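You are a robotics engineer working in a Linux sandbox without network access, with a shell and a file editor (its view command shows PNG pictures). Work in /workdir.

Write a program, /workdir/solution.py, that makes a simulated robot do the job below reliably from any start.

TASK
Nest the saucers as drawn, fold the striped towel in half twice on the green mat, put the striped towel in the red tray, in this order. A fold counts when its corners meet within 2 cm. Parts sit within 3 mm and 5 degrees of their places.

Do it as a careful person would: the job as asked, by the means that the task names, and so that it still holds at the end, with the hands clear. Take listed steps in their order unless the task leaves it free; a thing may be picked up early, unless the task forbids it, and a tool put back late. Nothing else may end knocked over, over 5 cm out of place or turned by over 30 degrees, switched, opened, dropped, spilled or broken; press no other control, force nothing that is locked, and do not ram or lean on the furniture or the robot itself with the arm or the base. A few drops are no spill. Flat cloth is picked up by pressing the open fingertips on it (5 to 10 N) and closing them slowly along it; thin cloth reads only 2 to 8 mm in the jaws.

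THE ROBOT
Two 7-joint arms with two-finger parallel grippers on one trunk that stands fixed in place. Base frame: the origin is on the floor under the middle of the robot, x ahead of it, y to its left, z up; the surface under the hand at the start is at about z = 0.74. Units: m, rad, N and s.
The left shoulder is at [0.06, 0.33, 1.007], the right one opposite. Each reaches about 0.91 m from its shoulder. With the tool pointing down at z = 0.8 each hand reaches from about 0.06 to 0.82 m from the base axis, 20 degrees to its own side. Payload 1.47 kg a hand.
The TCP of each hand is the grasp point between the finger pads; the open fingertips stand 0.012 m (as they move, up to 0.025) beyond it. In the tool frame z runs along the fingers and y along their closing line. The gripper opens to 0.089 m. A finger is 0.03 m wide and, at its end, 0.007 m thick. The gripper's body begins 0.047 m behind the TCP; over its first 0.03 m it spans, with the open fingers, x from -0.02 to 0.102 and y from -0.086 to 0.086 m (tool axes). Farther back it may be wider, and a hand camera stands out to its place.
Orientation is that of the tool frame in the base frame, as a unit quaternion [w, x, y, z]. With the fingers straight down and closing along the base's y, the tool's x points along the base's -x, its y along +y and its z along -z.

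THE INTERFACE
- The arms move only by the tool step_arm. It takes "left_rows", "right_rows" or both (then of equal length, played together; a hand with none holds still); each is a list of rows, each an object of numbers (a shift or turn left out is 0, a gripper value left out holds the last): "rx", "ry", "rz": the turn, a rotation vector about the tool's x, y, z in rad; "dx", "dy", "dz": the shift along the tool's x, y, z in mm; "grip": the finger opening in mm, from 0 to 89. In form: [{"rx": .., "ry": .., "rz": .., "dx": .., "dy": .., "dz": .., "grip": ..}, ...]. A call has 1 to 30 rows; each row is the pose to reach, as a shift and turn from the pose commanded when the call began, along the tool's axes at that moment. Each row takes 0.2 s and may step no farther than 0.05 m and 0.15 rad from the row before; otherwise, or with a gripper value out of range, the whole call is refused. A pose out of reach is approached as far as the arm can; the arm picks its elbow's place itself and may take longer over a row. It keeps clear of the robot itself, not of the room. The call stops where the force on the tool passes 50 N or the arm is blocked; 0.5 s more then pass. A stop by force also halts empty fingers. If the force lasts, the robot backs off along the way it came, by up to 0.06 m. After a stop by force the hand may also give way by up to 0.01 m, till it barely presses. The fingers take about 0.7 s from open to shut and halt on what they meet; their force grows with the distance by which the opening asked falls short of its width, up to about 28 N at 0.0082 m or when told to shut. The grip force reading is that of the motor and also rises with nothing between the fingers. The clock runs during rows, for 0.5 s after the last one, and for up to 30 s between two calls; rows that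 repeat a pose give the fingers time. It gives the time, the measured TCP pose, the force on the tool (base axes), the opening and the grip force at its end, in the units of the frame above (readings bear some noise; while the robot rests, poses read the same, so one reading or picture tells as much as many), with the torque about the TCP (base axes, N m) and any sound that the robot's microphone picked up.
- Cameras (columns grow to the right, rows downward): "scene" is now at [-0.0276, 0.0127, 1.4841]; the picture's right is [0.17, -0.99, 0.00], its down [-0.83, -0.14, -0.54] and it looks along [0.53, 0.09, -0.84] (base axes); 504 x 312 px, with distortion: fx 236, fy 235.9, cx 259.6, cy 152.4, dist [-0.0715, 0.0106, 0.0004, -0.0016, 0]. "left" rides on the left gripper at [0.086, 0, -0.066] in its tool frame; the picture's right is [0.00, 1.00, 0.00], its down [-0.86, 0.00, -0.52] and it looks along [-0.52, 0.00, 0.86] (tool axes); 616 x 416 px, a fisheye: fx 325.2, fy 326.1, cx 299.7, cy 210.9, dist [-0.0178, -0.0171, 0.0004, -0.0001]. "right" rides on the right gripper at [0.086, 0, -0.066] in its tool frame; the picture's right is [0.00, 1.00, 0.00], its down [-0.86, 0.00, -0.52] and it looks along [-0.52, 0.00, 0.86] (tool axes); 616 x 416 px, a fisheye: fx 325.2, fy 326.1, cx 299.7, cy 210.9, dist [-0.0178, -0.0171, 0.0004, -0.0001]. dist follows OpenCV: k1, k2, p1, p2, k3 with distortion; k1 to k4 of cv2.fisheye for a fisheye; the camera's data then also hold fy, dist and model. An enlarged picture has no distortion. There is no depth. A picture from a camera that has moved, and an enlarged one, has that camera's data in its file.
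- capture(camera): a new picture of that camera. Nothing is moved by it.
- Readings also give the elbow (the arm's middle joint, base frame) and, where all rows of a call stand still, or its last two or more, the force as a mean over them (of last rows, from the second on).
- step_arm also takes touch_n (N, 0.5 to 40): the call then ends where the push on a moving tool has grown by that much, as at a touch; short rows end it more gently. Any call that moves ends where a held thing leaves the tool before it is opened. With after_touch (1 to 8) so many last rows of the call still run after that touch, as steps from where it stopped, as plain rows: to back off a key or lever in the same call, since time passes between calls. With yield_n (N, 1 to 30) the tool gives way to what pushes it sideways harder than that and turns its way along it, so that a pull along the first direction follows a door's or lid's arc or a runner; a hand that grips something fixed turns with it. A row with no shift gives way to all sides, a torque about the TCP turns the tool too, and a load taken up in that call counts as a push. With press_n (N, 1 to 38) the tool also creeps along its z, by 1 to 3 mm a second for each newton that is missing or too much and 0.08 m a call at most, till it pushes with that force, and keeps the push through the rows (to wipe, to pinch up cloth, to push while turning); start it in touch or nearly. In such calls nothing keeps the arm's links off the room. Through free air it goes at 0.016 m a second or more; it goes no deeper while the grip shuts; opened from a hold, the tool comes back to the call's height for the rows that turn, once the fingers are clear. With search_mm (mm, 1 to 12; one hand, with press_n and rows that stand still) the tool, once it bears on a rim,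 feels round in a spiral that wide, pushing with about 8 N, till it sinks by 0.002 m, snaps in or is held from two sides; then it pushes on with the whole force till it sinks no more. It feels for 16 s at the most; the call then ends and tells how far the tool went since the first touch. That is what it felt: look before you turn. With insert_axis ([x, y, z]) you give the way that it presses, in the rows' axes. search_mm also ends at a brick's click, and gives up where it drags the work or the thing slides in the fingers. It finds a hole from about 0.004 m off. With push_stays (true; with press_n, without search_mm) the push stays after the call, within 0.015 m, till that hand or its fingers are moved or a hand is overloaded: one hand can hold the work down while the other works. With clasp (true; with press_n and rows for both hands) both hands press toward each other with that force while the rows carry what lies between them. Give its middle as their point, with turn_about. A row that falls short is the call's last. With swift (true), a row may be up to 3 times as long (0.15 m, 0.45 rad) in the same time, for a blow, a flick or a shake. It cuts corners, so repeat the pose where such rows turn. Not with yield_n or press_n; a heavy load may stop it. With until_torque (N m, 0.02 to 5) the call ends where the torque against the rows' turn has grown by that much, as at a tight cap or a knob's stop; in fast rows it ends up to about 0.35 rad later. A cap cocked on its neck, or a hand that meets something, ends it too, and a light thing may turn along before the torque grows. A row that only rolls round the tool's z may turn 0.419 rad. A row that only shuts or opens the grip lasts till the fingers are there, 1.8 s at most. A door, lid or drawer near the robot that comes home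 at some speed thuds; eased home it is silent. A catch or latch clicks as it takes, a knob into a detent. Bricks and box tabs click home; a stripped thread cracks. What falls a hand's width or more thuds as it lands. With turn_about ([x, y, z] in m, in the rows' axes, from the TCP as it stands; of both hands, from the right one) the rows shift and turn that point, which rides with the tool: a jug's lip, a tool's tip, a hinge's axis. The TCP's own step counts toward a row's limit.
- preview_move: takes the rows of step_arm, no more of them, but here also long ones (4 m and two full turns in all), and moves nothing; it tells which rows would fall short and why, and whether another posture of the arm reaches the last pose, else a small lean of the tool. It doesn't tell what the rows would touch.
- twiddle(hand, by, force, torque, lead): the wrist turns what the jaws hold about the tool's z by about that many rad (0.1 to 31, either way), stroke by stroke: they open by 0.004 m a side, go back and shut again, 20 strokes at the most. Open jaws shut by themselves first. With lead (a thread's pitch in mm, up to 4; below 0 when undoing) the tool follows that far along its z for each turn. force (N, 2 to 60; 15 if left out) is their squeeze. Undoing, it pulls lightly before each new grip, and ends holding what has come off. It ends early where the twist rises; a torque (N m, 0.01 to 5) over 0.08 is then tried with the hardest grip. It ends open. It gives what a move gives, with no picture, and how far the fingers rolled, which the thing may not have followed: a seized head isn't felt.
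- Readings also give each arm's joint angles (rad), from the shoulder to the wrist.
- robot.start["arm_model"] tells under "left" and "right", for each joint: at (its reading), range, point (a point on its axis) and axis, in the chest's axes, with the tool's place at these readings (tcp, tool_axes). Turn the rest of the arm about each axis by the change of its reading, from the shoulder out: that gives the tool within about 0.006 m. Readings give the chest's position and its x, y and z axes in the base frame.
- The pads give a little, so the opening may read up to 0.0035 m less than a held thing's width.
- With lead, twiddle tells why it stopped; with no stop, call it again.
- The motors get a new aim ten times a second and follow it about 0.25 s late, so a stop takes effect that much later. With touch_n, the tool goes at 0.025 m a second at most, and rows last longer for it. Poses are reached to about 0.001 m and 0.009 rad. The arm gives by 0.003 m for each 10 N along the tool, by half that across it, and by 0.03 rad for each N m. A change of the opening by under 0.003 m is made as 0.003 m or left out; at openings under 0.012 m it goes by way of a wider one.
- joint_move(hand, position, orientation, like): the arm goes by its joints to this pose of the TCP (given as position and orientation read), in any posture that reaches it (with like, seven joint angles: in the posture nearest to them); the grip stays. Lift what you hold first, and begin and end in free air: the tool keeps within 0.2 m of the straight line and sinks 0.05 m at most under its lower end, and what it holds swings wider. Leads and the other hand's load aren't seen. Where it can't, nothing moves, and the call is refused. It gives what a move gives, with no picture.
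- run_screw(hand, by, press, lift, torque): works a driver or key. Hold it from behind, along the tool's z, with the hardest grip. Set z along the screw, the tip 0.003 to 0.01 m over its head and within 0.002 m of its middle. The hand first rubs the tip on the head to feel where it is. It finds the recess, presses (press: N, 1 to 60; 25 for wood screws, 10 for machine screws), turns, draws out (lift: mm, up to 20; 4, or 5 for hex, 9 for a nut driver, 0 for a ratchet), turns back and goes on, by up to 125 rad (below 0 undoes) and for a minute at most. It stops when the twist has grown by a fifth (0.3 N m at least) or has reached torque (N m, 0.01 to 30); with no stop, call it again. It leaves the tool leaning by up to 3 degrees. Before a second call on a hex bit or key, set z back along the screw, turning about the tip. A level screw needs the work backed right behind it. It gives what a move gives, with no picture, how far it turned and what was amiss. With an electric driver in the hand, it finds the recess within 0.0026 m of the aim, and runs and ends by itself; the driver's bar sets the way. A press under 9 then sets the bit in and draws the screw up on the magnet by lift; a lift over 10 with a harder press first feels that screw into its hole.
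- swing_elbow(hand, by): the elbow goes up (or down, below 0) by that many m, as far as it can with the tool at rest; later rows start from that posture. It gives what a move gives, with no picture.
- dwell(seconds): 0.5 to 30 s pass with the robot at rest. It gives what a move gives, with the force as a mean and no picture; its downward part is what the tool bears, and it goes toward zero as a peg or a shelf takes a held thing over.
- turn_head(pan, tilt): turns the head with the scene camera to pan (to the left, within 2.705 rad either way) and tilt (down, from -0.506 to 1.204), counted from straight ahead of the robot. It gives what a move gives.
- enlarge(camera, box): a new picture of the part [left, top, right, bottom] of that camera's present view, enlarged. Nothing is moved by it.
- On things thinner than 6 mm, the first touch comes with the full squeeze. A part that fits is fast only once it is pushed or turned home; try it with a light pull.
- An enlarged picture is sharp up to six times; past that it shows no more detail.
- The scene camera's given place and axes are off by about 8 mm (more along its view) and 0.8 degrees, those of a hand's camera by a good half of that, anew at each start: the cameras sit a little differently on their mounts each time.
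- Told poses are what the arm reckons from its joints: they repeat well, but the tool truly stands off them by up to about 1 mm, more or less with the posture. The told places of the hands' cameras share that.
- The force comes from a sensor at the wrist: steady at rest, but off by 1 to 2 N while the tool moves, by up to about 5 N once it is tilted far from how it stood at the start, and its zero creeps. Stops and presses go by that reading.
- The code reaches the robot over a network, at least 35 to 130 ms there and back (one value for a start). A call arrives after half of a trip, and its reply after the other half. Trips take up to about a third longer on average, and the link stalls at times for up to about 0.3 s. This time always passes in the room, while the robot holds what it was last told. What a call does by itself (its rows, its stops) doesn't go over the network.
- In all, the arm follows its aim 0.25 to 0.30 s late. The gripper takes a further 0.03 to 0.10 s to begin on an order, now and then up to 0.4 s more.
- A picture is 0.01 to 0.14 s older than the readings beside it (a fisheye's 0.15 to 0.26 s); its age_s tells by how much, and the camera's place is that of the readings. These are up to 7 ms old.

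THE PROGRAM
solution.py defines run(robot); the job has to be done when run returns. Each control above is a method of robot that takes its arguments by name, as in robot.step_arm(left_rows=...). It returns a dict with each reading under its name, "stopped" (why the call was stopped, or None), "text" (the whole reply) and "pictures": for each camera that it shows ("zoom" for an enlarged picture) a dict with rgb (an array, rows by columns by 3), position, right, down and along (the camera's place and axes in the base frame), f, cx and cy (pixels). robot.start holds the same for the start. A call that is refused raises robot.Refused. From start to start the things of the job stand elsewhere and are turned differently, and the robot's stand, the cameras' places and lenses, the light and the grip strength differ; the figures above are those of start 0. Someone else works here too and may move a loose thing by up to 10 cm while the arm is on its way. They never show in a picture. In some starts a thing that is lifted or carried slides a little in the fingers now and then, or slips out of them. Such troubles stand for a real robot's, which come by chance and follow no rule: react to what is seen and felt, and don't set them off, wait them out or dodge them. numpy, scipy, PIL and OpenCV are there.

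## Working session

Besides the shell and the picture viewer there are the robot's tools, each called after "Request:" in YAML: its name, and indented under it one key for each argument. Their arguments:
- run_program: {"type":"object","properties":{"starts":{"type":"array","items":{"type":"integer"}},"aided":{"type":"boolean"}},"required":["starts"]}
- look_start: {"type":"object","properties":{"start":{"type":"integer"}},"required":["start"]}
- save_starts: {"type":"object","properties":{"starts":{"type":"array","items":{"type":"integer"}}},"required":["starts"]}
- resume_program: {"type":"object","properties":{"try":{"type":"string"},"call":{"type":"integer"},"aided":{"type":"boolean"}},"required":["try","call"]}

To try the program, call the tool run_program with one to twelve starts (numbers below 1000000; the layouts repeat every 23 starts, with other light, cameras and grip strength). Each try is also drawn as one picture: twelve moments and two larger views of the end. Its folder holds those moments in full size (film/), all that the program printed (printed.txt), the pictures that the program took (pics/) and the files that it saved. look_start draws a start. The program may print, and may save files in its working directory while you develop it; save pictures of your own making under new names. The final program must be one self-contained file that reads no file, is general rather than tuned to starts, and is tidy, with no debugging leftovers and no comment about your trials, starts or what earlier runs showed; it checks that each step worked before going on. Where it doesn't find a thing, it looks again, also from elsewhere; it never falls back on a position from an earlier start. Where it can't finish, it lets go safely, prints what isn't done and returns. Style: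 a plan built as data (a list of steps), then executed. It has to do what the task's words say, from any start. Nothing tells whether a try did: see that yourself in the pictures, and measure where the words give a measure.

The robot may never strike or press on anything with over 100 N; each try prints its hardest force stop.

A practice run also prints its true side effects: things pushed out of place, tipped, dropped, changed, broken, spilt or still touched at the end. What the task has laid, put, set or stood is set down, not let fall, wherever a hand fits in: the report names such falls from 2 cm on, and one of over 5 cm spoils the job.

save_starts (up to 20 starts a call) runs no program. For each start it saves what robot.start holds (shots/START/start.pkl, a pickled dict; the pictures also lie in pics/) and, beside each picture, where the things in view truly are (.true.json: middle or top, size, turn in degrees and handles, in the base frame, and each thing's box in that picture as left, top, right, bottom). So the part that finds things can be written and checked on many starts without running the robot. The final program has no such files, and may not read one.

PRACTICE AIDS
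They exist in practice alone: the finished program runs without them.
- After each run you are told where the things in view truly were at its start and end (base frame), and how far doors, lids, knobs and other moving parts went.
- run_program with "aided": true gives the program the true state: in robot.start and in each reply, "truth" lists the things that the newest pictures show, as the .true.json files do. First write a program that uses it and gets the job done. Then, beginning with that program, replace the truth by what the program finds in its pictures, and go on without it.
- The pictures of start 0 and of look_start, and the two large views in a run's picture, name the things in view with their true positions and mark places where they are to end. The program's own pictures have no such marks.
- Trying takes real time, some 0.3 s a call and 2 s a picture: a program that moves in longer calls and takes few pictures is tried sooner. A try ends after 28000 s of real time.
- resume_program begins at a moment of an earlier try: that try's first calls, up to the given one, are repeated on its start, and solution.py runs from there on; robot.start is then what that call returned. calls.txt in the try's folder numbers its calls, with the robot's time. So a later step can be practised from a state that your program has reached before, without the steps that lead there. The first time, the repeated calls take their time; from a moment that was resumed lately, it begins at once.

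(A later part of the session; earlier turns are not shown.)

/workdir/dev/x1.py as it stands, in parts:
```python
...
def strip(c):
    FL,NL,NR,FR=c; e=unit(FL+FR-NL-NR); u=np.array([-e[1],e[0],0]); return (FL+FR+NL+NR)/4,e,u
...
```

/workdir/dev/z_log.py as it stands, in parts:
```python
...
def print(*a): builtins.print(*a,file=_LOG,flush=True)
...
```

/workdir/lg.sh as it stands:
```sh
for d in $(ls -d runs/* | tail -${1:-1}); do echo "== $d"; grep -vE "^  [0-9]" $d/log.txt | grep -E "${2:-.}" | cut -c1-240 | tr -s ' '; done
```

```bash
cd /workdir; cat src/a_head.py src/b_arms.py src/c_view.py
```

```text
"""Nest the saucers, fold the striped towel twice on the green mat, and put it in the red tray.

Lengths are in metres and angles in radians; finger gaps are in millimetres, as the robot takes them.
"""
from collections import namedtuple

import cv2
import numpy as np
from scipy.optimize import least_squares
from scipy.spatial.transform import Rotation

PI = np.pi
X, Y, Z = np.eye(3)
HANDS = ("left", "right")

TABLE = 0.740
BOARD = TABLE + 0.006
MAT_SIZE = np.array([0.40, 0.48])
TRAY_SIZE = np.array([0.21, 0.27])
TRAY_RIM = TABLE + 0.025
TOWEL_DEPTH, TOWEL_WIDTH = 0.30, 0.42


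class Trouble(Exception):
    """A step did not go as it should."""


def level(vector):
    """The horizontal unit vector along a vector."""
    flat = np.array([vector[0], vector[1], 0.0])
    return flat / np.linalg.norm(flat)


def leftward(vector):
    return np.cross(Z, vector)


def heading(vector):
    return np.arctan2(vector[1], vector[0])


def along(angle):
    return np.array([np.cos(angle), np.sin(angle), 0.0])


def at(point, height):
    return np.array([point[0], point[1], height])


def apart(a, b):
    """The horizontal distance between two points."""
    return float(np.hypot(a[0] - b[0], a[1] - b[1]))


def unit(vectors):
    return vectors / np.linalg.norm(vectors, axis=-1, keepdims=True)


# ---------------------------------------------------------------------------------------------- arms

FINGER = 0.024
WRIST_TO_TIPS = 0.271
COMFORTABLE_REACH = 0.695
SHORTEST_REACH = 0.21
SHOULDERS = {"left": np.array([0.06, 0.33, 1.007]), "right": np.array([0.06, -0.33, 1.007])}
SIDE = {"left": 1, "right": -1}
PARKED_JOINTS = [-0.46, -0.3, 0.0, 2.2, 0.0, 1.2, -0.46]


def finger_length(gap):
    """How far the fingertips stand beyond the TCP at this gap."""
    return float(np.interp(gap, [0, 6, 15, 30, 45, 60, 75, 89],
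                           [0.0242, 0.0249, 0.0253, 0.0249, 0.0235, 0.0211, 0.0172, 0.0122]))


def tool_axes(yaw, lean):
    """The axes of a tool that points down, is turned by yaw, and whose fingers lean along the vector lean."""
    tilt = Rotation.from_rotvec([lean[1], -lean[0], 0.0])
    return (tilt * Rotation.from_euler("z", yaw)).as_matrix() @ np.diag([-1.0, 1.0, -1.0])


def lean_of(direction):
    """The lean that points the fingers along this direction."""
    sideways = np.hypot(direction[0], direction[1])
    return direction[:2] / max(sideways, 1e-9) * np.arctan2(sideways, -direction[2])


def facing(hand, camera_side):
    """The yaw, within the wrist's range, that puts the hand's camera on this side of the fingers."""
    yaw = heading(camera_side) - PI
    return yaw + 2 * PI * np.round((2.6 * SIDE[hand] - yaw) / (2 * PI))


def pose(point, yaw, lean=(0.0, 0.0), gap=None):
    """A hand's pose: the point between its fingertips, its yaw and its lean. Wide jaws are shorter: give their gap."""
    shortfall = 0.0 if gap is None else FINGER - finger_length(gap)
    return np.r_[point + tool_axes(yaw, lean)[:, 2] * shortfall, yaw, lean[0], lean[1]]


def shifted(hand_pose, shift):
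    return np.r_[hand_pose[:3] + shift, hand_pose[3:]]


def within_reach(hand, hand_pose):
    """The pose, with the fingers leaning outward or inward as much as the arm needs to get there."""
    lean = hand_pose[4:].copy()
    for _ in range(80):
        wrist = hand_pose[:3] - tool_axes(hand_pose[3], lean)[:, 2] * WRIST_TO_TIPS - SHOULDERS[hand]
        if np.linalg.norm(wrist) > COMFORTABLE_REACH:
            lean += 0.01 * X[:2]
        elif np.hypot(wrist[0], wrist[1]) < SHORTEST_REACH:
            lean -= 0.01 * level(hand_pose[:3] - SHOULDERS[hand])[:2]
        else:
            break
    return np.r_[hand_pose[:4], lean]


def row(start, goal):
    """The row of step_arm that leads from one pose to another."""
    first, last = tool_axes(start[3], start[4:]), tool_axes(goal[3], goal[4:])
    shift = first.T @ (goal[:3] - last[:, 2] * FINGER - start[:3] + first[:, 2] * FINGER)
    turn = Rotation.from_matrix(first.T @ last).as_rotvec()
    return dict(zip(("dx", "dy", "dz", "rx", "ry", "rz"), map(float, np.r_[shift * 1000, turn])))


def in_rows(starts, goals, stride):
    """The way from one pose for each hand to another, in steps that are short enough for a row."""
    change = goals - starts
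    turn = np.abs(change[:, 3]) + 1.2 * np.linalg.norm(change[:, 4:], axis=1)
    count = int(max(np.linalg.norm(change[:, :3], axis=1).max() / stride, turn.max() / 0.13)) + 1
    return list(np.linspace(starts, goals, count + 1)[1:])


class Arms:
    """Both arms, moved by poses in the base frame."""

    def __init__(self, robot):
        self.robot = robot
        self.readings = robot.start

    def pose(self, hand):
        w, x, y, z = self.readings[hand + "_orientation"]
        axes = Rotation.from_quat([x, y, z, w]).as_matrix()
        lean = lean_of(axes[:, 2])
        upright = np.diag([-1.0, 1.0, -1.0]) @ tool_axes(0.0, lean).T @ axes
        point = np.array(self.readings[hand + "_position"]) + axes[:, 2] * FINGER
        return np.r_[point, facing(hand, upright[:, 0]), lean]

    def axes(self, hand):
        now = self.pose(hand)
        return tool_axes(now[3], now[4:])

    def gap(self, hand):
        return self.readings[hand + "_opening"] * 1000

    def holds(self, hand):
        return self.gap(hand) > 0.8 and self.readings[hand + "_finger_force"] > 3

    def step(self, rows, **options):
        """One call of step_arm. Returns why it stopped early, or None."""
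        self.readings = self.robot.step_arm(**{hand + "_rows": rows[hand] for hand in rows}, **options)
        return self.readings["stopped"]

    def follow(self, paths, stride=0.04, grip=None, **options):
        """Lead the hands together through lists of poses, a stride a row. Returns why they stopped early, or None."""
        hands = list(paths)
        keys = np.array([[self.pose(hand)] + list(paths[hand]) for hand in hands]).swapaxes(0, 1)
        track = [keys[0]]
        for a, b in zip(keys[:-1], keys[1:]):
            for goal in in_rows(a, b, stride):
                track += in_rows(track[-1], np.array([within_reach(*pair) for pair in zip(hands, goal)]), stride)
        track = track[1:]
        while track:
            count = min(len(track), 30)
            while np.abs(track[count - 1][:, 3] - track[0][:, 3]).max() > 2.6:
                count -= 1
            part, track = track[:count], track[count:]
            rows = {hand: [row(self.pose(hand), goal[i]) for goal in part] for i, hand in enumerate(hands)}
            if grip is not None:
                rows = {hand: [dict(entry, grip=float(grip)) for entry in rows[hand]] for hand in hands}
            stopped = self.step(rows, **options)
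            if stopped:
                return stopped
            for i, hand in enumerate(hands):
                if np.linalg.norm(self.pose(hand)[:3] - part[-1][i, :3]) > 0.012 and "press_n" not in options:
                    raise Trouble(f"the {hand} hand does not get to {np.round(part[-1][i, :3], 2)}")
        return None

    def move(self, goals, stride=0.04, **options):
        return self.follow({hand: [goal] for hand, goal in goals.items()}, stride, **options)

    def grip(self, hands, gap):
        self.step({hand: [{"grip": float(gap)}] * 2 for hand in hands})

    def settle(self):
        self.readings = self.robot.dwell(seconds=0.5)

    def press(self, hands, force):
        self.step({hand: [{}] * 5 for hand in hands}, press_n=force)

    def rise(self, hands, height, stride=0.025):
        """Go straight up to a height, whatever drops from the fingers on the way."""
        for _ in range(3):
            low = [hand for hand in hands if self.pose(hand)[2] < height - 0.005]
            if not low or not self.move({hand: np.r_[at(self.pose(hand), height), self.pose(hand)[3:]]
                                         for hand in low}, stride):
                return

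    def draw_back(self, hands, distance):
        """Draw the fingers back along their own length."""
        self.move({hand: shifted(self.pose(hand), -self.axes(hand)[:, 2] * distance) for hand in hands}, 0.02)

    def parked(self, hand, camera_side=X):
        yaw = np.clip(facing(hand, camera_side) * SIDE[hand], 1.2, 5.0) * SIDE[hand]
        return pose(np.array([0.40, 0.50 * SIDE[hand], 0.98]), yaw)

    def park(self, **camera_sides):
        """Take the hands out of the scene camera's view, and turn those named toward facing as asked."""
        self.rise(HANDS, TABLE + 0.13)
        goals = {hand: self.parked(hand, camera_sides.get(hand, -along(self.pose(hand)[3]))) for hand in HANDS}
        clear = {hand: shifted(self.pose(hand), Y * SIDE[hand] * 0.14 + Z * 0.04) for hand in HANDS
                 if self.pose(hand)[1] * SIDE[hand] < 0.25}
        if len(clear) == 2:
            self.move(clear)
        goals = {hand: goal for hand, goal in goals.items() if np.abs(goal - self.pose(hand)).max() > 0.02}
        if goals:
            self.move(goals)
        for hand in HANDS:
            if abs(self.readings[hand + "_joint angles"][2]) > 0.3:
                self.take_posture(hand, self.pose(hand))

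    def take_posture(self, hand, goal):
        """Go to a parked pose by the joints, with the elbow up and the wrist not wound round."""
        x, y, z, w = Rotation.from_matrix(tool_axes(goal[3], goal[4:])).as_quat()
        like = PARKED_JOINTS[:6] + [PARKED_JOINTS[6] + abs(goal[3]) - PI]
        self.readings = self.robot.joint_move(hand=hand, position=list(goal[:3] + Z * FINGER),
                                              orientation=[w, x, y, z], like=like)

    def unwind(self):
        for hand in HANDS:
            self.take_posture(hand, self.parked(hand))


# ---------------------------------------------------------------------------------------------- cameras

class View:
    """A picture with its camera's geometry, corrected by the error of the camera's mount."""

    def __init__(self, camera, picture, body, mount=np.zeros(6)):
        self.camera, self.picture, self.body = camera, picture, body
        self.rgb = np.asarray(picture["rgb"], np.float32)
        self.told_axes = np.array([picture["right"], picture["down"], picture["along"]]).T
        self.remount(mount)

    def remount(self, mount):
        """mount: the camera's shift and turn, in the axes of its body."""
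        self.position = np.array(self.picture["position"]) + self.body @ mount[:3]
        self.axes = Rotation.from_rotvec(self.body @ mount[3:]).as_matrix() @ self.told_axes
        return self

    def project(self, points):
        local = (np.asarray(points, float) - self.position) @ self.axes
        depth = np.maximum(local[..., 2], 1e-6)
        a, b = local[..., 0] / depth, local[..., 1] / depth
        k = self.picture.get("dist")
        if k is not None and self.picture.get("model") == "fisheye":
            radius = np.hypot(a, b) + 1e-12
            t = np.arctan(radius)
            scale = t * (1 + k[0] * t ** 2 + k[1] * t ** 4 + k[2] * t ** 6 + k[3] * t ** 8) / radius
            a, b = a * scale, b * scale
        elif k is not None:
            r2 = np.minimum(a * a + b * b, 2.5)
            scale = 1 + k[0] * r2 + k[1] * r2 ** 2 + k[4] * r2 ** 3
            a, b = (a * scale + 2 * k[2] * a * b + k[3] * (r2 + 2 * a * a),
                    b * scale + k[2] * (r2 + 2 * b * b) + 2 * k[3] * a * b)
        focal = self.picture["f"]
        return np.stack([focal * a + self.picture["cx"], self.picture.get("fy", focal) * b + self.picture["cy"]], -1)

    def colours(self, points):
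        """The colours at a two-dimensional array of points; black outside the picture."""
        pixels = np.clip(self.project(points), -10, 5000).astype(np.float32)
        return cv2.remap(self.rgb, pixels[..., 0], pixels[..., 1], cv2.INTER_LINEAR)


class Eyes:
    """The cameras, with what has been learnt about their mounts."""

    def __init__(self, robot):
        self.robot = robot
        self.mounts = {camera: np.zeros(6) for camera in ("scene",) + HANDS}
        self.head = None

    def look(self, camera):
        picture = self.robot.capture(camera=camera)["pictures"][camera]
        body = np.array([picture["right"], picture["down"], picture["along"]]).T
        view = View(camera, picture, body, self.mounts[camera])
        if camera == "scene":
            self.head = view
        return view

    def aim_head(self, point):
        self.robot.turn_head(pan=float(np.clip(heading(point), -1.0, 1.0)),
                             tilt=float(np.clip(np.arctan2(0.74, np.hypot(point[0], point[1]) + 0.03), 0.5, 1.15)))
        return self.look("scene")

    def enlarge(self, centre, half_x, half_y):
        """The scene camera's enlarged picture of a rectangle of the table."""
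        corners = [centre + X * i * half_x + Y * j * half_y for i in (-1, 1) for j in (-1, 1)]
        pixels = self.head.remount(self.mounts["scene"]).project(corners)
        size = np.array(self.head.rgb.shape[1::-1])
        box = np.r_[np.clip(pixels.min(0), 0, size - 40), np.clip(pixels.max(0), 40, size)]
        picture = self.robot.enlarge(camera="scene", box=[int(side) for side in box])["pictures"]["zoom"]
        return View("scene", picture, self.head.body, self.mounts["scene"])
```

```bash
cd /workdir; cat src/f_towel.py src/g_job.py src/i_fold.py src/j_plan.py; cat dev/z_log.py
```

```text
# ---------------------------------------------------------------------------------------------- the towel in a picture

CELL = 0.0015


class Towel(namedtuple("Towel", "far_left near_left near_right far_right area")):
    """The outline of the towel as it lies. Its stripes run from its right edge to its left."""

    @property
    def centre(self):
        return np.mean(self[:4], axis=0)

    @property
    def ahead(self):
        return level(self.far_left + self.far_right - self.near_left - self.near_right)

    @property
    def left(self):
        return level(self.far_left + self.near_left - self.far_right - self.near_right)

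    def misfit(self, depth, width):
        """By how much the worst of its edges differs from those of a rectangle of this size."""
        edges = [apart(self[i], self[(i + 1) % 4]) for i in range(4)]
        return np.abs(np.array(edges) - [depth, width, depth, width]).max()


def is_stripe(rgb):
    over_red, over_blue = tints(rgb)
    return (over_blue < -0.25) & (over_red - over_blue > 0.38)


def closed(mask, size):
    disc = cv2.getStructuringElement(cv2.MORPH_ELLIPSE, (size, size))
    return cv2.morphologyEx(mask.astype(np.uint8), cv2.MORPH_CLOSE, disc) > 0


def towel_ground(mat):
    """The part of the table where the towel can lie."""
    return grid(at(mat.point(0.06, 0.16), TABLE + 0.003), 0.32, 0.39, CELL)


def towel_patch(view, mat, points):
    """Which of the points the towel covers, and which its stripes."""
    rgb = cv2.GaussianBlur(view.colours(points), (5, 5), 0.8)
    stripes = tidy(is_stripe(rgb), 3) > 0
    striped = largest_patch(closed(stripes, 41))
    between = tidy(striped & ~stripes, 9) > 0
    if between.sum() < 200:
        return None, None
    colours = np.stack(tints(rgb), -1)
    inset = mat.inset(points)
    white = np.median(colours[between], axis=0)
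    wood = np.median(colours[(inset < -0.01) & (inset > -0.04) & (mat.local(points)[..., 0] > 0.2)], axis=0)
    pale = np.linalg.norm(colours - white, axis=-1) < 0.55 * np.linalg.norm(wood - white)
    brightness = np.median(rgb[between][:, 0])
    near_stripes = cv2.distanceTransform((~striped).astype(np.uint8), cv2.DIST_L2, 3) * CELL < 0.075
    cloth = np.where(inset > 0.003, ~is_mat(rgb) & ~is_red(rgb), pale & (rgb[..., 0] > 0.3 * brightness))
    patch = largest_patch(tidy(closed((cloth | stripes) & near_stripes, 5), 5))
    return patch, stripes & patch


def stripe_direction(stripes):
    """The direction of the stripes, toward the left."""
    smooth = cv2.GaussianBlur(stripes.astype(np.float32), (0, 0), 2.5)
    by_x, by_y = np.gradient(smooth)
    return leftward(along(0.5 * np.arctan2(2 * np.sum(by_x * by_y), np.sum(by_x ** 2 - by_y ** 2))))


def find_towel(view, mat):
    """The towel's outline; None if it is not seen."""
    points = towel_ground(mat)
    patch, stripes = towel_patch(view, mat, points)
    if patch is None:
        return None
    left = stripe_direction(stripes)
    covered = at(np.zeros(2), TABLE) + points[patch] * [1, 1, 0]
    corners = []
    for ahead_sign, left_sign in ((1, 1), (-1, 1), (-1, -1), (1, -1)):
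        outward = level(left * left_sign - leftward(left) * ahead_sign)
        corners.append(covered[np.argsort(covered @ outward)[-6:]].mean(0) + outward * 0.003)
    return Towel(*corners, patch.sum() * CELL ** 2)


def stripes_have_moved(before, after, mat):
    """Whether stripes show where there were none. Arms in the view only hide stripes, so they do not count."""
    points = towel_ground(mat)
    old, new = (is_stripe(cv2.GaussianBlur(view.colours(points), (5, 5), 0.8)) for view in (before, after))
    strange = tidy(new & ~cv2.dilate(old.astype(np.uint8), np.ones((5, 5), np.uint8)).astype(bool), 3)
    return strange.sum() > 0.025 * old.sum()


# ---------------------------------------------------------------------------------------------- the job's state

class Job:
    """The robot, and what is known about the table."""

    def __init__(self, robot):
        self.arms, self.eyes = Arms(robot), Eyes(robot)
        self.mat = None
        self.stack = None
        self.nested = []
        self.handled = set()
        self.towel_view = None

    def hand_view(self):
        self.arms.settle()
        return self.eyes.look("right")

    def table_view(self):
        return self.eyes.enlarge(self.mat.point(0.0, 0.04), 0.25, 0.30)


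def survey(job):
    """Find the mat, and learn from its edges how the cameras sit on their mounts."""
    arms, eyes = job.arms, job.eyes
    arms.unwind()
    for aim in ((0.5, 0.0), (0.5, -0.3), (0.5, 0.3), (0.8, 0.0)):
        mat = rough_mat(eyes.aim_head(aim))
        if mat is not None:
            break
    else:
        raise Trouble("the green mat is not in sight")
    eyes.aim_head(mat.centre)
    views = [eyes.enlarge(mat.point(0.0, 0.04), 0.25, 0.30)]
    for yaw, ahead, height in ((-1.5 * PI, 0.0, 0.96), (-PI, -0.02, 0.96), (-0.3, 0.03, 0.90), (-PI / 2, 0.0, 0.96)):
        arms.move({"right": pose(at(mat.point(ahead, -0.14), height), yaw)}, grip=89)
        views.append(job.hand_view())
    job.mat, mounts = calibrate(views, mat)
    eyes.mounts.update(mounts)


# ---------------------------------------------------------------------------------------------- handling cloth

def see_towel(job, **camera_sides):
    """Park the hands, facing as asked, and find the towel."""
    job.arms.park(**camera_sides)
    job.towel_view = job.table_view()
    towel = find_towel(job.towel_view, job.mat)
    if towel is None:
        raise Trouble("the towel is not in sight")
    return towel


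def press_on_towel(job, poses, gap, force):
    """Set the open fingertips down at these poses and press, unless the towel has been moved meanwhile."""
    arms = job.arms
    low = {}
    for hand, goal in poses.items():
        lean = within_reach(hand, goal)[4:]
        low[hand] = pose(goal[:3] + Z * (0.003 + 0.015 * np.linalg.norm(lean)), goal[3], lean, gap)
    arms.move({hand: shifted(goal, Z * 0.057) for hand, goal in low.items()}, grip=gap)
    arms.move({hand: shifted(goal, Z * 0.027) for hand, goal in low.items()}, 0.02)
    if stripes_have_moved(job.towel_view, job.table_view(), job.mat):
        raise Trouble("the towel has been moved")
    arms.move(low, 0.02)
    arms.press(poses, force)


def closing_gaps(gap):
    return [float(narrower) for narrower in np.arange(gap - 3.1, 11, -3.1)] + [0.0, 0.0]


def check_cloth_held(arms, hands):
    if min(arms.gap(hand) for hand in hands) < 0.8:
        raise Trouble("the towel is not in the fingers")


def pinch(job, poses, gap, force):
    """Gather a pleat of flat cloth between the fingers."""
    press_on_towel(job, poses, gap, force)
    job.arms.step({hand: [{"grip": narrower} for narrower in closing_gaps(gap)] for hand in poses}, press_n=force)


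def bite(job, holds, inward, gap, force, cant, most_lean):
    """Take an edge: one finger holds the cloth down while the other, lower by cant, ploughs in under it.

    holds gives for each hand the place of the inner finger and the yaw."""
    def jaws(place, yaw, opening):
        lean = inward[:2] * min(most_lean, cant * 1000 / (max(opening, 8) + 7))
        across = tool_axes(yaw, lean)[:, 1]
        return pose(place - across * np.sign(across @ inward) * max(opening, 6) / 2000, yaw, lean)

    first = {hand: jaws(place, yaw, gap) for hand, (place, yaw) in holds.items()}
    press_on_towel(job, {hand: np.r_[at(start, TABLE), start[3:]] for hand, start in first.items()}, gap, force)
    job.arms.step({hand: [dict(row(first[hand], jaws(place, yaw, narrower)), grip=narrower)
                          for narrower in closing_gaps(gap)] for hand, (place, yaw) in holds.items()}, press_n=force)


def shut_firmly(arms, hands):
    """Fingers may halt on cloth with hardly any squeeze; opened a little and shut again, they close fully."""
    arms.settle()
    for _ in range(3):
        weak = [hand for hand in hands if arms.readings[hand + "_finger_force"] < 12]
        if weak:
            arms.step({hand: [{"grip": arms.gap(hand) + 3.1}, {"grip": 0.0}] for hand in weak})


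def lift_cloth(arms, hands):
    shut_firmly(arms, hands)
    arms.move({hand: np.r_[at(arms.pose(hand), TABLE + 0.046), arms.pose(hand)[3:]] for hand in hands}, 0.01, grip=0)
    check_cloth_held(arms, hands)


def carry_cloth(arms, paths, stride):
    stopped = arms.follow(paths, stride)
    if stopped:
        raise Trouble(f"carrying the towel was stopped: {stopped}")
    check_cloth_held(arms, paths)


def carry_stages(arms, stages, stride):
    carry_cloth(arms, {hand: [stage[hand] for stage in stages] for hand in stages[0]}, stride)


# ---------------------------------------------------------------------------------------------- folding

def folding_place(mat):
    """Where the open towel lies wholly on the mat and best within reach of both hands."""
    return np.array([min(max(mat.centre[0] - 0.045, 0.45), mat.centre[0] + 0.04),
                     np.clip(0.0, mat.centre[1] - 0.025, mat.centre[1] + 0.025), TABLE])


def lies_ready(towel, mat):
    """Whether the towel lies open, smooth and square at the folding place."""
    return (towel.misfit(TOWEL_DEPTH, TOWEL_WIDTH) < 0.007 and towel.left[1] > np.cos(0.07)
            and apart(towel.centre, folding_place(mat)) < 0.025)


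def drag_in(job, towel):
    """Drag the towel onto the mat by the middle of its right edge."""
    arms = job.arms
    ahead = level(towel.far_right - towel.near_right)
    start = towel.far_right - ahead * TOWEL_DEPTH / 2 + leftward(ahead) * 0.03
    end = folding_place(job.mat) - Y * (TOWEL_WIDTH / 2 - 0.03)
    press_on_towel(job, {"right": pose(start + Z * 0.002, facing("right", leftward(ahead)))}, 89, 6)
    height = arms.pose("right")[2]
    for point in (start + (end - start) * [1, 0.55, 0], end):
        arms.move({"right": pose(at(point, height), facing("right", Y))}, 0.02, press_n=6)


def pull_edge(job, corners, outward, reach):
    """Press near two corners, and draw them taut to lie square, this far from the folding place."""
    arms = job.arms
    left = level(corners["left"] - corners["right"])
    inward = leftward(left) * (outward @ X)
    press_on_towel(job, {hand: pose(corners[hand] + inward * 0.025 - left * SIDE[hand] * 0.035 + Z * 0.002,
                                    facing(hand, -left * SIDE[hand])) for hand in HANDS}, 20, 5)
    middle = folding_place(job.mat) + outward * (reach - 0.025)
    spare = max(0.0, (middle - (corners["left"] + corners["right"]) / 2) @ outward + 0.025)
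    for short in (spare / 2, 0.0):
        arms.move({hand: pose(at(middle - outward * short + Y * SIDE[hand] * (TOWEL_WIDTH / 2 - 0.034),
                                 arms.pose(hand)[2]), facing(hand, -Y * SIDE[hand])) for hand in HANDS},
                  0.012, press_n=5)


def spread(job):
    """Bring the towel to the folding place, and draw it smooth by its far and its near corners."""
    towel = see_towel(job, left=-Y, right=Y)
    if towel.centre[1] - folding_place(job.mat)[1] > 0.06:
        drag_in(job, towel)
        towel = see_towel(job, left=-Y, right=Y)
    if not lies_ready(towel, job.mat):
        pull_edge(job, {"left": towel.far_left, "right": towel.far_right}, X, TOWEL_DEPTH / 2 + 0.035)
        towel = see_towel(job, left=-Y, right=Y)
        pull_edge(job, {"left": towel.near_left, "right": towel.near_right}, -X, TOWEL_DEPTH / 2)
        if not lies_ready(see_towel(job, left=-X, right=X), job.mat):
            raise Trouble("the towel does not lie smooth on the mat")


def fold_across(job):
    """Lift the towel by its middle line till the halves hang together, and lay it down with the spine to the left."""
    arms = job.arms
    towel = see_towel(job, left=-X, right=X)
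    ahead = -leftward(towel.left)
    far = (towel.far_left + towel.far_right) / 2 - ahead * 0.022
    near = (towel.near_left + towel.near_right) / 2 + ahead * 0.022
    pinch(job, {"right": pose(far + Z * 0.002, facing("right", ahead)),
                "left": pose(near + Z * 0.002, facing("left", -ahead))}, 44, 6)
    lift_cloth(arms, HANDS)
    dev_lifted(job)

    def line(y, height, lean):
        return {hand: pose(np.array([folding_place(job.mat)[0] + sign * apart(far, near) / 2, y, TABLE + height]),
                           facing(hand, X * sign), (0.0, -lean)) for hand, sign in (("right", 1), ("left", -1))}

    touchdown = max(min(-0.09, job.mat.centre[1] - 0.025), job.stack.centre[1] + 0.13)
    raised = {hand: np.r_[at(arms.pose(hand), TABLE + 0.15), arms.pose(hand)[3], 0.0, 0.0] for hand in HANDS}
    carry_stages(arms, [raised, line((towel.centre[1] + touchdown) / 2, 0.222, 0.0), line(touchdown, 0.222, 0.0)], 0.015)
    carry_stages(arms, [line(touchdown + 0.01, 0.205, 0.0), line(touchdown + 0.21, 0.008, 0.3)], 0.012)
    arms.grip(HANDS, 25)
    arms.draw_back(HANDS, 0.07)
    if see_towel(job, left=Y, right=-Y).misfit(TOWEL_DEPTH, TOWEL_WIDTH / 2) > 0.03:
        raise Trouble("the first fold does not lie right")


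def fold_ahead(job):
    """Lift both layers by their middle line, and lay them down with the new spine to the near side."""
    arms = job.arms
    towel = see_towel(job, left=Y, right=-Y)
    ahead = towel.ahead
    left = leftward(ahead)
    holds = {"left": (towel.far_left + towel.near_left) / 2 - left * 0.025,
             "right": (towel.far_right + towel.near_right) / 2 + left * 0.02}

    def line(forward, height, lean):
        return {hand: pose(holds[hand] + ahead * forward + Z * height, facing(hand, left * SIDE[hand]), ahead * lean)
                for hand in HANDS}

    pinch(job, line(0.0, 0.002, 0.0), 86, 8)
    lift_cloth(arms, HANDS)
    dev_lifted(job)
    carry_stages(arms, [line(0.0, 0.1, 0.0), line(0.04, 0.132, 0.0), line(0.09, 0.132, 0.0)], 0.015)
    carry_stages(arms, [line(0.08, 0.107, 0.0), line(-0.047, 0.012, 0.6)], 0.012)
    arms.grip(HANDS, 20)
    arms.draw_back(HANDS, 0.07)
    if see_towel(job, left=X).misfit(TOWEL_DEPTH / 2, TOWEL_WIDTH / 2) > 0.035:
        raise Trouble("the second fold does not lie right")


def see_tray(job):
    tray = find_tray(job.eyes.enlarge(at(job.mat.point(0.2, 0.375), TRAY_RIM), 0.27, 0.25))
    if tray is None:
        raise Trouble("the red tray is not in sight")
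    return tray


def towing_path(head, tail, way):
    """Points and headings of a thing that is drawn by its head along a way."""
    length, steps = apart(head, tail), []
    for goal in way:
        for head in np.linspace(head, goal, int(apart(head, goal) / 0.015) + 2)[1:]:
            steps.append((head, level(head - tail)))
            tail = head - steps[-1][1] * length
    return steps


def stow(job):
    """Draw the folded towel by its spine, like a sled, over the tray's near wall and lengthwise into the tray."""
    arms = job.arms
    towel = see_towel(job, left=X)
    tray = see_tray(job)
    side = level(towel.far_left - towel.near_left)
    forward = leftward(side)
    spine = (towel.far_left + towel.near_left) / 2
    bite(job, {"left": (spine - forward * 0.024, facing("left", side))}, -forward, 40, 9, 0.005, 0.18)
    lift_cloth(arms, ["left"])
    head = at(arms.pose("left"), TABLE)
    way = [tray.point(-0.29, -0.05), tray.point(-0.22, 0.04), tray.point(-0.1, 0.03), tray.point(0.07, 0.0)]
    path = [pose(at(point, TABLE + 0.07), facing("left", -leftward(forward)), -forward * 0.2)
            for point, forward in towing_path(head, head - forward * 0.14, way)]
    last = pose(at(tray.point(0.10, 0.0), TABLE + 0.025), path[-1][3], path[-1][4:] * 2)
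    carry_cloth(arms, {"left": path + [last]}, 0.02)
    arms.grip(["left"], 22)
    arms.draw_back(["left"], 0.08)
    arms.park()


# ---------------------------------------------------------------------------------------------- the plan

Step = namedtuple("Step", "title action arguments tries")

PLAN = [
    Step("survey the table", survey, (), 3),
    *[Step(f"nest the {name} part", nest, (name,), 5) for name in NESTING_ORDER],
    Step("spread the towel on the mat", spread, (), 3),
    Step("fold the towel once", fold_across, (), 1),
    Step("fold the towel again", fold_ahead, (), 1),
    Step("put the towel in the tray", stow, (), 1),
]


def let_go(job):
    """Set down whatever is held, open the hands and take them clear."""
    arms = job.arms
    try:
        for hand in HANDS:
            if arms.holds(hand):
                arms.move({hand: np.r_[at(arms.pose(hand), TABLE), arms.pose(hand)[3:]]}, 0.01, touch_n=4)
                arms.grip([hand], min(arms.gap(hand) + 20, 89))
        arms.park()
    except (Trouble, arms.robot.Refused):
        arms.unwind()


def run(robot):
    job = Job(robot)
    for number, step in enumerate(PLAN):
        for _ in range(step.tries):
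            try:
                step.action(job, *step.arguments)
                break
            except (Trouble, robot.Refused) as trouble:
                print(f"{step.title}: {trouble}")
                let_go(job)
        else:
            print("Not done:", "; ".join(later.title for later in PLAN[number:]))
            return
    print("Done.")

# ======== development only
import builtins, json, traceback, time as _time
np.set_printoptions(precision=1,suppress=True,linewidth=220)
_LOG=open('log.txt','w'); _TR=open('truth.jsonl','w')
def print(*a): builtins.print(*a,file=_LOG,flush=True)
T={}; LAST={}; STRIP=[]
class Spy:
    def __init__(s,r):
        s.r=r; s.start=r.start; s.Refused=r.Refused; s.n=0; s.see(r.start)
    def see(s,r):
        for t in r.get('truth',[]): T[t['name']]=t
        if 'time' in r: LAST['time']=r['time']
    def __getattr__(s,name):
        f=getattr(s.r,name)
        def g(**k):
            s.n+=1; r=f(**k); s.see(r); LAST['n']=s.n
            if r.get('truth') and name in('capture','enlarge'): builtins.print(json.dumps({'n':s.n,'truth':r['truth']}),file=_TR,flush=True)
            if name in('step_arm','joint_move'):
                std=('time','left_','right_','chest','head pan','left joints allow','right joints allow','stops so far','stopped in')
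                for h in HANDS:
                    if h+'_rows' in k or k.get('hand')==h: print(f"  {s.n} t{r['time']:.1f}",h,r[h+'_position'],'F',r[h+'_ft_force'],'op',r[h+'_opening'],r[h+'_finger_force'],'j',[r[h+'_joint angles'][q] for q in (2,6)],(r['stopped'] or '')[:60])
                for l in r['text'].split('\n'):
                    if not l.startswith(std): print('    #',s.n,l[:200])
            return r
        return g
def tname(n): return {'lid':'saucer lid','stand':'saucer stand'}.get(n,n+' mixing saucer')
def mm(v): return str(np.round(np.array(v)*1000).astype(int).tolist()).replace(' ','')
def wrap(name,after):
    f=globals()[name]
    def g(*a,**k):
        r=f(*a,**k)
        try: after(r,*a,**k)
        except Exception: print('logfail',traceback.format_exc())
        return r
    globals()[name]=g
def _fr(r,view,name,*a,**k):
    t=T.get(tname(name))
    if r is None: print('R',LAST['n'],name,'NONE'); return
    s=f"R {LAST['n']} {name} sup {r.support:.2f} tilt {np.degrees(np.arccos(r.axis[2])):.1f}"
    if t: s+=f"/{t['tilt']} err {(r.centre-r.axis*(shape_of(name).rim-t['size'][2]/2)-t['centre'])*1000}"
    print(s)
wrap('find_round',_fr)
_seat=seat
def seat(job,name,nb):
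    a=job.arms; mv=a.move; pr=a.press; H=[]
    global holding; h0=holding
    def holding(*x): H.append(h0(*x)); return H[-1]
    def move(g,*x,**k):
        r=mv(g,*x,**k)
        if 'touch_n' in k: print('R touch',bool(r),(a.pose('right')-H[-1])[:3]*1000)
        return r
    def press(*x): pr(*x); print('R pressed',(a.pose('right')-H[-1])[:3]*1000)
    a.move=move; a.press=press
    try: return _seat(job,name,nb)
    finally: a.move=mv; a.press=pr; holding=h0
def dev_released(job,name):
    s=fit_round(job.hand_view(),shape_of(name),home_of(job,name)); t=T.get(tname(name)); st=T.get('saucer stand')
    print('R released',name,'sup %.2f'%s.support,'A-home(tool)',(s.centre-home_of(job,name))@job.arms.axes('right')*1000,np.degrees(s.axis[:2]),mm(np.array(t['centre'])-st['centre']) if t else '',mm(st['centre'][:2]) if st else '')
def dev_lifted(job):
    a=job.arms; job.eyes.robot.capture(camera='scene'); t=T.get('striped towel'); s='W lifted '+' '.join('%.1f/%.0f'%(a.gap(h),a.readings[h+'_finger_force']) for h in HANDS)
    if t: m=(a.pose('left')+a.pose('right'))[:3]/2; s+=' '+''.join(mm((np.array(q)-m)[:2]) for q in t['own_corners'])
    print(s)
wrap('see_held',lambda r,job,name,v:print('R',LAST['n'],'held',r[0]*1000,np.degrees(r[1][:2])))
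def _tw(r,job,**k):
    t=T.get('striped towel'); o=folding_place(job.mat); s=f"W {LAST['n']} at {mm((r.centre-o)[:2])} rot {np.degrees(heading(r.left))-90:.0f} edges "+mm([apart(r[i],r[(i+1)%4]) for i in range(4)])
    if t:
        c=np.array(t['own_corners']); d=np.linalg.norm(c[:,None]-c[None],axis=2)*1000
        if d[0,3]>100: s+=' true '+mm([d[i,(i+1)%4]/1000 for i in range(4)])
        elif d[0,1]>100: s+=' F'+mm((c[3]-c[0])[:2])+' N'+mm((c[2]-c[1])[:2])
        else: s+=' FR'+mm(c[3]-c[0])+' NR'+mm(c[2]-c[0])+' NL'+mm(c[1]-c[0])+' max %.0f'%d.max()
    key=np.array(r[:4])
    if 'key' not in LAST or np.abs(key-LAST['key']).max()>0.004: print(s); STRIP.append(job.towel_view.rgb)
    LAST['key']=key
wrap('see_towel',_tw)
def _cal(r,views,mat):
    t=T.get('green mat'); print('C mat',mm(r[0].centre[:2]),(r[0].centre-t['top'])[:2]*1000 if t else '',{k:np.r_[v[:3]*1000,np.degrees(v[3:])] for k,v in r[1].items()})
wrap('calibrate',_cal)
def snap(job,centre=None,h=0.17):
    v=job.eyes.enlarge(job.mat.point(0,0) if centre is None else centre,h,h*1.25); STRIP.append(v.rgb)
_run=run
def _fake(job): job.stack=Sighting(at(job.mat.point(0.13,-0.307),0.834),Z,1)
def dev_plan():
    if DEV.get('only')=='towel': PLAN[1:7]=[Step('fake',_fake,(),1)]
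    if DEV.get('only')=='nest': PLAN[7:]=[]
def run(robot):
    spy=Spy(robot)
    dev_plan()
    for i,st in enumerate(PLAN):
        def act(job,*a,_f=st.action,_t=st.title):
            LAST['job']=job; print('STEP',spy.n,_t,'t=%.0f'%LAST['time']); return _f(job,*a)
        PLAN[i]=st._replace(action=act)
    try: _run(spy)
    except Exception: print('CRASH',[l.strip() for l in traceback.format_exc().splitlines() if "solution.py" in l][-3:],traceback.format_exc().splitlines()[-1])
    job=LAST['job']
    try:
        if DEV.get('only')!='towel':
            snap(job,job.mat.point(0.1,-0.3)); st=T.get('saucer stand')
            if st: print('STACK',mm((np.array(st['centre'])-job.mat.point(0.13,-0.3075))[:2]),[mm(np.array(T[tname(n)]['centre'])-st['centre'])+str(T[tname(n)]['tilt']) for n in NESTING_ORDER])
        snap(job,job.mat.point(0.2,0.375)); t=T.get('striped towel') if DEV.get('only')!='nest' else None
        if t:
            c=np.array(t['own_corners']); R=np.array([[0,-1,0],[1,0,0],[0,0,1]]); print('END max',round(1000*np.linalg.norm(c[:,None]-c[None],axis=2).max()),'FR'+mm(R@(c[3]-c[0])),'NR'+mm(R@(c[2]-c[0])),'NL'+mm(R@(c[1]-c[0])),'outline',''.join(mm(np.array(q)-job.mat.point(0.2,0.375)) for q in t['corners']))
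        if DEV.get('leaflet'): job.eyes.aim_head(job.mat.point(0.45,0.2)); STRIP.append(job.eyes.enlarge(at(job.mat.point(0.42,0.14),0.87),0.14,0.22).rgb)
        ims=[cv2.resize((255*(i/255.)**0.7).astype(np.uint8),(200,150),interpolation=cv2.INTER_AREA) for i in STRIP]
        cv2.imwrite('strip.png',np.vstack(ims)[...,::-1])
    except Exception: print('endfail',traceback.format_exc())
```

```bash
cd /workdir; cat src/h_nest.py; cat gs.py; sh lg.sh 1 "^(P|END|CRASH)"
```

```text
# ---------------------------------------------------------------------------------------------- nesting

NESTING_ORDER = ("blue", "green", "yellow", "orange", "red", "lid")
LOOKING_HEIGHT = 0.06
GIVE_AT_TOUCH = 0.0006

# How a thing is held: the gap to come with, to squeeze with and that it then reads; the fingertips' height over its
# rim; and how much nearer to the hand's camera the rim looks, since its near side shows from a slant.
Hold = namedtuple("Hold", "wide tight width tips slant")
BY_THE_WALL = Hold(76, 54, 58, -0.011, 0.0005)
BY_THE_KNOB = Hold(40, 8, 13, 0.007, 0.0025)


def hold_of(name):
    return BY_THE_KNOB if name == "lid" else BY_THE_WALL


def upright(sighting):
    """The sighting, with a tilt that is too small to be told from none left out."""
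    return sighting._replace(axis=Z) if sighting.axis[2] > np.cos(0.045) else sighting


def loose_things(job):
    """Where the scene camera shows the stand, if it is still bare, and the things that are not yet nested."""
    job.arms.park()
    centre = at(job.mat.point(-0.02, -0.30), BOARD + SAUCER.rim)
    view = job.eyes.enlarge(centre, 0.28, 0.30)
    places = {}
    for name in ("stand",) * (not job.nested) + NESTING_ORDER[len(job.nested):]:
        taken = [found[0] for found in places.values() if found]
        places[name] = [place for place in candidates(view, name, at(centre, BOARD + shape_of(name).rim), 0.32)
                        if job.mat.local(place)[0] > -0.24 and not hidden_by_stack(job, view, place)
                        and all(apart(place, other) > 0.03 for other in taken)]
    return places


def search_places(job, name):
    """Places from which the hand's camera covers the board and the table around it."""
    return [at(job.mat.point(ahead, left), BOARD + shape_of(name).rim)
            for ahead, left in ((0.1, -0.33), (0.1, -0.48), (-0.1, -0.48), (-0.1, -0.33), (-0.1, -0.18), (0.1, -0.18))]


def hidden_by_stack(job, view, place):
    if not job.nested:
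        return False
    ray = (view.position - place) / (view.position - place)[2]
    return min(apart(place + ray * (height - place[2]), job.stack.centre)
               for height in np.linspace(BOARD + 0.02, job.stack.centre[2], 5)) < 0.03


def free_yaw(place, hold, neighbours, stack):
    """The yaw at which the fingers keep clear of the neighbours, and the gripper's body of the stack."""
    def room(point, yaw, low, high):
        local = (point - place) @ tool_axes(yaw, (0.0, 0.0))[:, :2]
        local[1] = abs(local[1])
        return np.linalg.norm(local - np.clip(local, low, high))

    def merit(yaw):
        gaps = [room(point, yaw, (-0.015, 0.0), (0.015, hold.wide / 2000 + 0.012)) - 0.03 for point in neighbours]
        if stack is not None:
            gaps.append(0.5 * (room(stack, yaw, (-0.02, 0.0), (0.102, 0.086)) - 0.025))
        return min(gaps + [0.015]) - 0.002 * abs(yaw - liked)

    outward = heading(place - SHOULDERS["right"])
    if apart(place, SHOULDERS["right"]) < SHORTEST_REACH + 0.08:
        liked, yaws = outward - PI, outward - PI + np.arange(-0.7, 0.71, 0.1)
    else:
        liked, yaws = -PI / 2, np.arange(-5.0, outward - 0.6, 0.1)
    return max(yaws, key=merit)


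def travel(job, goal, **options):
    """Take the right hand to a pose by a way that passes over the stack."""
    arms = job.arms
    now, height = arms.pose("right"), job.stack.centre[2] + 0.035 if job.stack else 0.0
    height = max(height, TABLE + 0.055)
    way = [np.r_[at(point, max(point[2], height)), point[3:]] for point in (now, goal)]
    return arms.follow({"right": way + [goal]}, 0.035, **options)


def look_for(job, name, guesses, choose_yaw, **spreads):
    """Find a thing with the hand's camera, and end looking at it from straight over it."""
    for guess in guesses:
        for _ in range(4):
            travel(job, pose(guess + Z * LOOKING_HEIGHT, choose_yaw(guess)), grip=hold_of(name).wide)
            seen = find_round(job.hand_view(), name, guess, 0.15, **spreads)
            if seen is None:
                break
            if apart(seen.centre, guess) < 0.012:
                return upright(seen)
            guess = seen.centre
    raise Trouble(f"the {name} part is not in sight")


def grasp_of(job, name, seen):
    """The pose that grips a thing with the jaws square to its axis, and how far the arm's reach pitches the fingers."""
    hold, yaw = hold_of(name), job.arms.pose("right")[3]
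    square = tool_axes(yaw, lean_of(-seen.axis))
    for pitch in sorted(np.arange(-30, 31) * 0.02, key=abs):
        tips = seen.centre + seen.axis * (hold.tips + max(0.0, 0.015 * abs(pitch) - 0.004))
        grasp = pose(tips, yaw, lean_of(square @ [np.sin(pitch), 0.0, np.cos(pitch)]), hold.width)
        if np.array_equal(within_reach("right", grasp), grasp):
            return grasp, abs(pitch)
    raise Trouble(f"the {name} part is out of reach")


def pick_up(job, name, seen):
    """Grip a thing and lift it. Returns its rim and axis in the tool's axes."""
    arms, hold = job.arms, hold_of(name)
    grasp = grasp_of(job, name, seen)[0]
    arms.move({"right": shifted(grasp, seen.axis * 0.03)}, 0.02)
    blocked = arms.move({"right": grasp}, 0.01, touch_n=5)
    again = fit_round(job.hand_view(), shape_of(name), seen.centre, seen.axis)
    if blocked or again.support < 0.35 or apart(again.centre, seen.centre) > 0.007:
        raise Trouble(f"the {name} part is not between the fingers")
    arms.grip(["right"], hold.tight)
    check_held(job, name)
    held = (seen.centre - arms.pose("right")[:3]) @ arms.axes("right"), seen.axis @ arms.axes("right")
    arms.move({"right": shifted(arms.pose("right"), Z * 0.035)}, 0.015)
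    check_held(job, name)
    return held


def bring_out(job, name, seen, neighbours):
    """Set a thing that cannot be gripped squarely where it lies on a free spot of the mat."""
    arms = job.arms
    spots = [job.mat.point(ahead, left) for ahead in (-0.14, -0.07, 0.0) for left in (-0.19, -0.12)]
    spot = max(spots, key=lambda point: min([apart(point, other) for other in neighbours] + [0.09])
               + min(apart(point, SHOULDERS["right"]), 0.3) - 0.01 * apart(point, seen.centre))
    spot = at(spot, TABLE + shape_of(name).rim)
    down = holding(spot, Z, arms.pose("right")[3], pick_up(job, name, seen))
    arms.follow({"right": [shifted(down, Z * 0.045), shifted(down, Z * 0.015)]}, 0.025)
    arms.move({"right": shifted(down, -Z * 0.008)}, 0.004, touch_n=3)
    release(job, name)
    return spot


def check_held(job, name):
    if not hold_of(name).tight + 1.2 < job.arms.gap("right") < hold_of(name).width + 4:
        raise Trouble(f"the {name} part is not in the fingers")


def release(job, name):
    """Open a hair first: a light thing may jump as the squeeze ends, and the fingers then still cage it."""
    for gap in (hold_of(name).width + 1, hold_of(name).wide):
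        job.arms.grip(["right"], gap)


def see_held(job, name, view):
    """The held thing's rim and axis, in the tool's axes and from the fingertips."""
    check_held(job, name)
    hold, axes, tips = hold_of(name), job.arms.axes("right"), job.arms.pose("right")[:3]
    centre = tips + axes[:, 2] * (hold.tips + finger_length(hold.width) - FINGER)
    seen = max((fit_round(view, shape_of(name), centre + axes[:, 0] * shift, -axes[:, 2])
                for shift in (0.0, -0.006, 0.006)), key=lambda sighting: round(sighting.support, 1))
    if seen.support < 0.4:
        raise Trouble(f"the {name} part does not show in the fingers")
    return (seen.centre - tips) @ axes - X * hold.slant, upright(seen).axis @ axes


def see_stack(job, view, half):
    """Find the top of the stack again; it may have been moved."""
    name = job.nested[-1] if job.nested else "stand"
    seen = find_round(view, name, job.stack.centre, half, axis=job.stack.axis, height_spread=0.002, tilt_spread=0.03)
    return seen and upright(seen)


def holding(centre, axis, yaw, held):
    """The hand's pose that brings a held thing's rim to this centre and axis."""
    lean = np.zeros(2)
    for _ in range(4):
        lean += (tool_axes(yaw, lean) @ held[1] - axis)[:2]
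    return pose(centre - tool_axes(yaw, lean) @ held[0], yaw, lean)


def home_of(job, name):
    """Where the rim of a thing is when it sits on top of the stack."""
    below = shape_of(job.nested[-1] if job.nested else "stand")
    rise = below.seat - below.rim + shape_of(name).rim - (0.0015 if name == "lid" else 0.0)
    return job.stack.centre + job.stack.axis * rise


def sits_home(job, name, seen):
    offset = seen.centre - home_of(job, name)
    return np.hypot(*offset[:2]) < 0.005 and abs(offset[2]) < 0.003 and seen.axis @ job.stack.axis > np.cos(0.065)


def seat(job, name, neighbours):
    """Lower the held thing's foot into the hollow on top of the stack."""
    arms = job.arms
    for _ in range(5):
        yaw = free_yaw(job.stack.centre, hold_of(name), neighbours, None)
        travel(job, pose(job.stack.centre + along(yaw) * 0.055 + Z * (0.05 + hold_of(name).tips), yaw))
        view = job.hand_view()
        held, stack = see_held(job, name, view), see_stack(job, view, 0.15)
        if stack is None:
            raise Trouble("the stack is not in sight")
        moved = apart(stack.centre, job.stack.centre)
        if moved > 0.003 or not job.nested:
            job.stack = stack
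        if moved > 0.012:
            continue
        askew = stack.centre - job.stack.centre
        plumbing = np.clip(askew, -0.0006, 0.0006) * [1, 1, 0]
        give = level(stack.centre - SHOULDERS["right"]) * GIVE_AT_TOUCH
        home = holding(home_of(job, name) + askew - plumbing - give, job.stack.axis, yaw, held)
        arms.follow({"right": [shifted(home, Z * 0.025), shifted(home, Z * 0.012)]}, 0.015)
        arms.move({"right": shifted(home, Z * 0.009)})
        check_held(job, name)
        touched = arms.move({"right": shifted(home, -Z * 0.005)}, 0.002, touch_n=3)
        if touched and arms.pose("right")[2] - home[2] < 0.0022:
            return
        if touched:
            arms.press(["right"], 4)
            if arms.pose("right")[2] - home[2] < 0.002:
                arms.move({"right": shifted(arms.pose("right"), Z * 0.002)})
                return
        arms.rise(["right"], home[2] + 0.025, 0.01)
    raise Trouble(f"the {name} part does not go into its place")


def nest(job, name):
    """Put one saucer, or the lid, on the stack."""
    arms, hold = job.arms, hold_of(name)
    places = loose_things(job)
    neighbours = [found[0] for other, found in places.items() if found and other not in (name, "stand")]
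    if not job.nested and name not in job.handled:
        job.stack = look_for(job, "stand", places["stand"] + search_places(job, "stand"), lambda place: -PI / 2,
                             tilt_spread=0.03)

    def choose_yaw(place):
        return free_yaw(place, hold, neighbours, job.stack.centre if apart(place, job.stack.centre) > 0.03 else None)

    guesses = [home_of(job, name)] * (name in job.handled) + places[name] + search_places(job, name)
    seen = look_for(job, name, guesses, choose_yaw, height_spread=0.006)
    if not sits_home(job, name, seen):
        if grasp_of(job, name, seen)[1] > 0.07 or (name == "lid" and seen.axis[2] < np.cos(0.06)):
            seen = look_for(job, name, [bring_out(job, name, seen, neighbours)], choose_yaw)
        pick_up(job, name, seen)
        job.handled.add(name)
        seat(job, name, neighbours)
        release(job, name)
        arms.rise(["right"], home_of(job, name)[2] + LOOKING_HEIGHT, 0.02)
        seen = find_round(job.hand_view(), name, home_of(job, name), 0.05, axis=job.stack.axis)
        if seen is None or not sits_home(job, name, seen):
            raise Trouble(f"the {name} part does not sit in its place")
    job.stack = job.stack._replace(centre=home_of(job, name))
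    job.nested.append(name)


import sys,glob,cv2,numpy as np
# gs.py N cols : strips of the last N runs, tiled in a grid
t=[]
for d in sorted(glob.glob('runs/*'))[-int(sys.argv[1]):]:
    i=cv2.imread(d+'/strip.png'); h=i.shape[1]*3//4; t+=[i[k:k+h] for k in range(0,i.shape[0],h)]
c=int(sys.argv[2]); t+=[t[0]*0]*(-len(t)%c)
cv2.imwrite('v_a.png',np.vstack([np.hstack(t[i:i+c]) for i in range(0,len(t),c)]))
== runs/158_start2
P 10 start Bn [6,7,1] T-B [-5,-4,3] | Bf [302,10,1] T-B [-3,-1,5] 
P 22 raised 2.5 Bn [0,19,1] T-B [-5,-5,2] | Bf [300,28,1] T-B [-8,-4,6] 
P 29 in Bn [-1,28,1] T-B [-3,0,3] | Bf [299,28,1] T-B [-9,-4,6] 
P 33 slid Bn [2,9,8] T-B [-3,-2,9] | Bf [300,28,1] T-B [-9,-4,5] 
P 37 lowered Bn [9,0,17] T-B [-5,1,7] | Bf [300,28,1] T-B [-9,-4,5] 
P 42 shut 2.5 2.8 Bn [11,-1,22] T-B [-3,1,9] | Bf [300,28,1] T-B [-9,-4,5] 
P 46 towed Bn [-15,-2,28] T-B [-3,1,9] | Bf [275,7,1] T-B [-8,-3,5] 
P R [115,120] depth B,T [21,29] w 68 true [41,40] ang 7.7 7.1
P 50 laid 2.5 2.5 Bn [249,31,35] T-B [7,3,3] | Bf [264,5,1] T-B [-8,-2,5] max 48
P 57 end Bn [260,35,6] T-B [15,4,-5] | Bf [264,5,1] T-B [-8,-2,5] max 41
```

```bash
cd /workdir; sh lg.sh 2 "^(P|END|CRASH)" | head -14; ls runs/158_start2/pics | tail -30; python3 - <<'E'
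import cv2,numpy as np
i=cv2.imread('runs/158_start2/strip.png'); h=225
t=[i[k:k+h] for k in range(0,i.shape[0],h)]
print(len(t))
cv2.imwrite('v_a.png',np.hstack([cv2.resize(x,None,fx=1.5,fy=1.5) for x in t[-2:]]))
E
```

```text
== runs/157_start2
P 17 fold1 2.5 2.5 Bn [331,-101,1] T-B [-5,-4,3] | Bf [627,-98,1] T-B [-3,-1,5] 
P 25 start Bn [6,7,1] T-B [-5,-4,3] | Bf [302,10,1] T-B [-3,-1,5] 
P 35 raised 2.5 Bn [-3,9,1] T-B [-5,-6,2] | Bf [297,28,1] T-B [-7,-4,6] 
P j [0.724, 0.178, 0.518, 2.62, -1.616, 0.862, 1.066]
P 45 lowered Bn [6,-4,15] T-B [-5,-1,12] | Bf [297,28,1] T-B [-7,-3,5] 
P 50 shut 2.5 2.5 Bn [4,-1,15] T-B [-4,-2,15] | Bf [297,28,1] T-B [-7,-3,5] 
P tip [27,44,11] depth 28 [0.1, -0.5, 0.6]
P 52 up 2.5 2.5 Bn [97,0,131] T-B [10,-2,15] | Bf [297,28,1] T-B [-7,-3,5] 
P 55 laid 2.5 2.5 Bn [269,3,39] T-B [20,1,2] | Bf [297,28,1] T-B [-7,-3,5] max 53
P j [0.37, 1.045, 0.072, 0.972, 0.087, 1.497, -1.199] [0.017, 0.6, 0.251, 1.93, 0.951, 0.682, 1.857]
P 65 end Bn [292,3,3] T-B [14,-1,-2] | Bf [297,28,1] T-B [-7,-3,1] max 28
== runs/158_start2
P 10 start Bn [6,7,1] T-B [-5,-4,3] | Bf [302,10,1] T-B [-3,-1,5] 
118_scene.json
118_scene.png
123_zoom.json
123_zoom.png
126_scene.json
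126_scene.png
128_zoom.json
128_zoom.png
130_scene.json
130_scene.png
132_zoom.json
132_zoom.png
134_scene.json
134_scene.png
136_zoom.json
136_zoom.png
139_scene.json
139_scene.png
141_zoom.json
141_zoom.png
143_scene.json
143_scene.png
144_zoom.json
144_zoom.png
147_scene.json
147_scene.png
154_scene.json
154_scene.png
155_zoom.json
155_zoom.png
7
```

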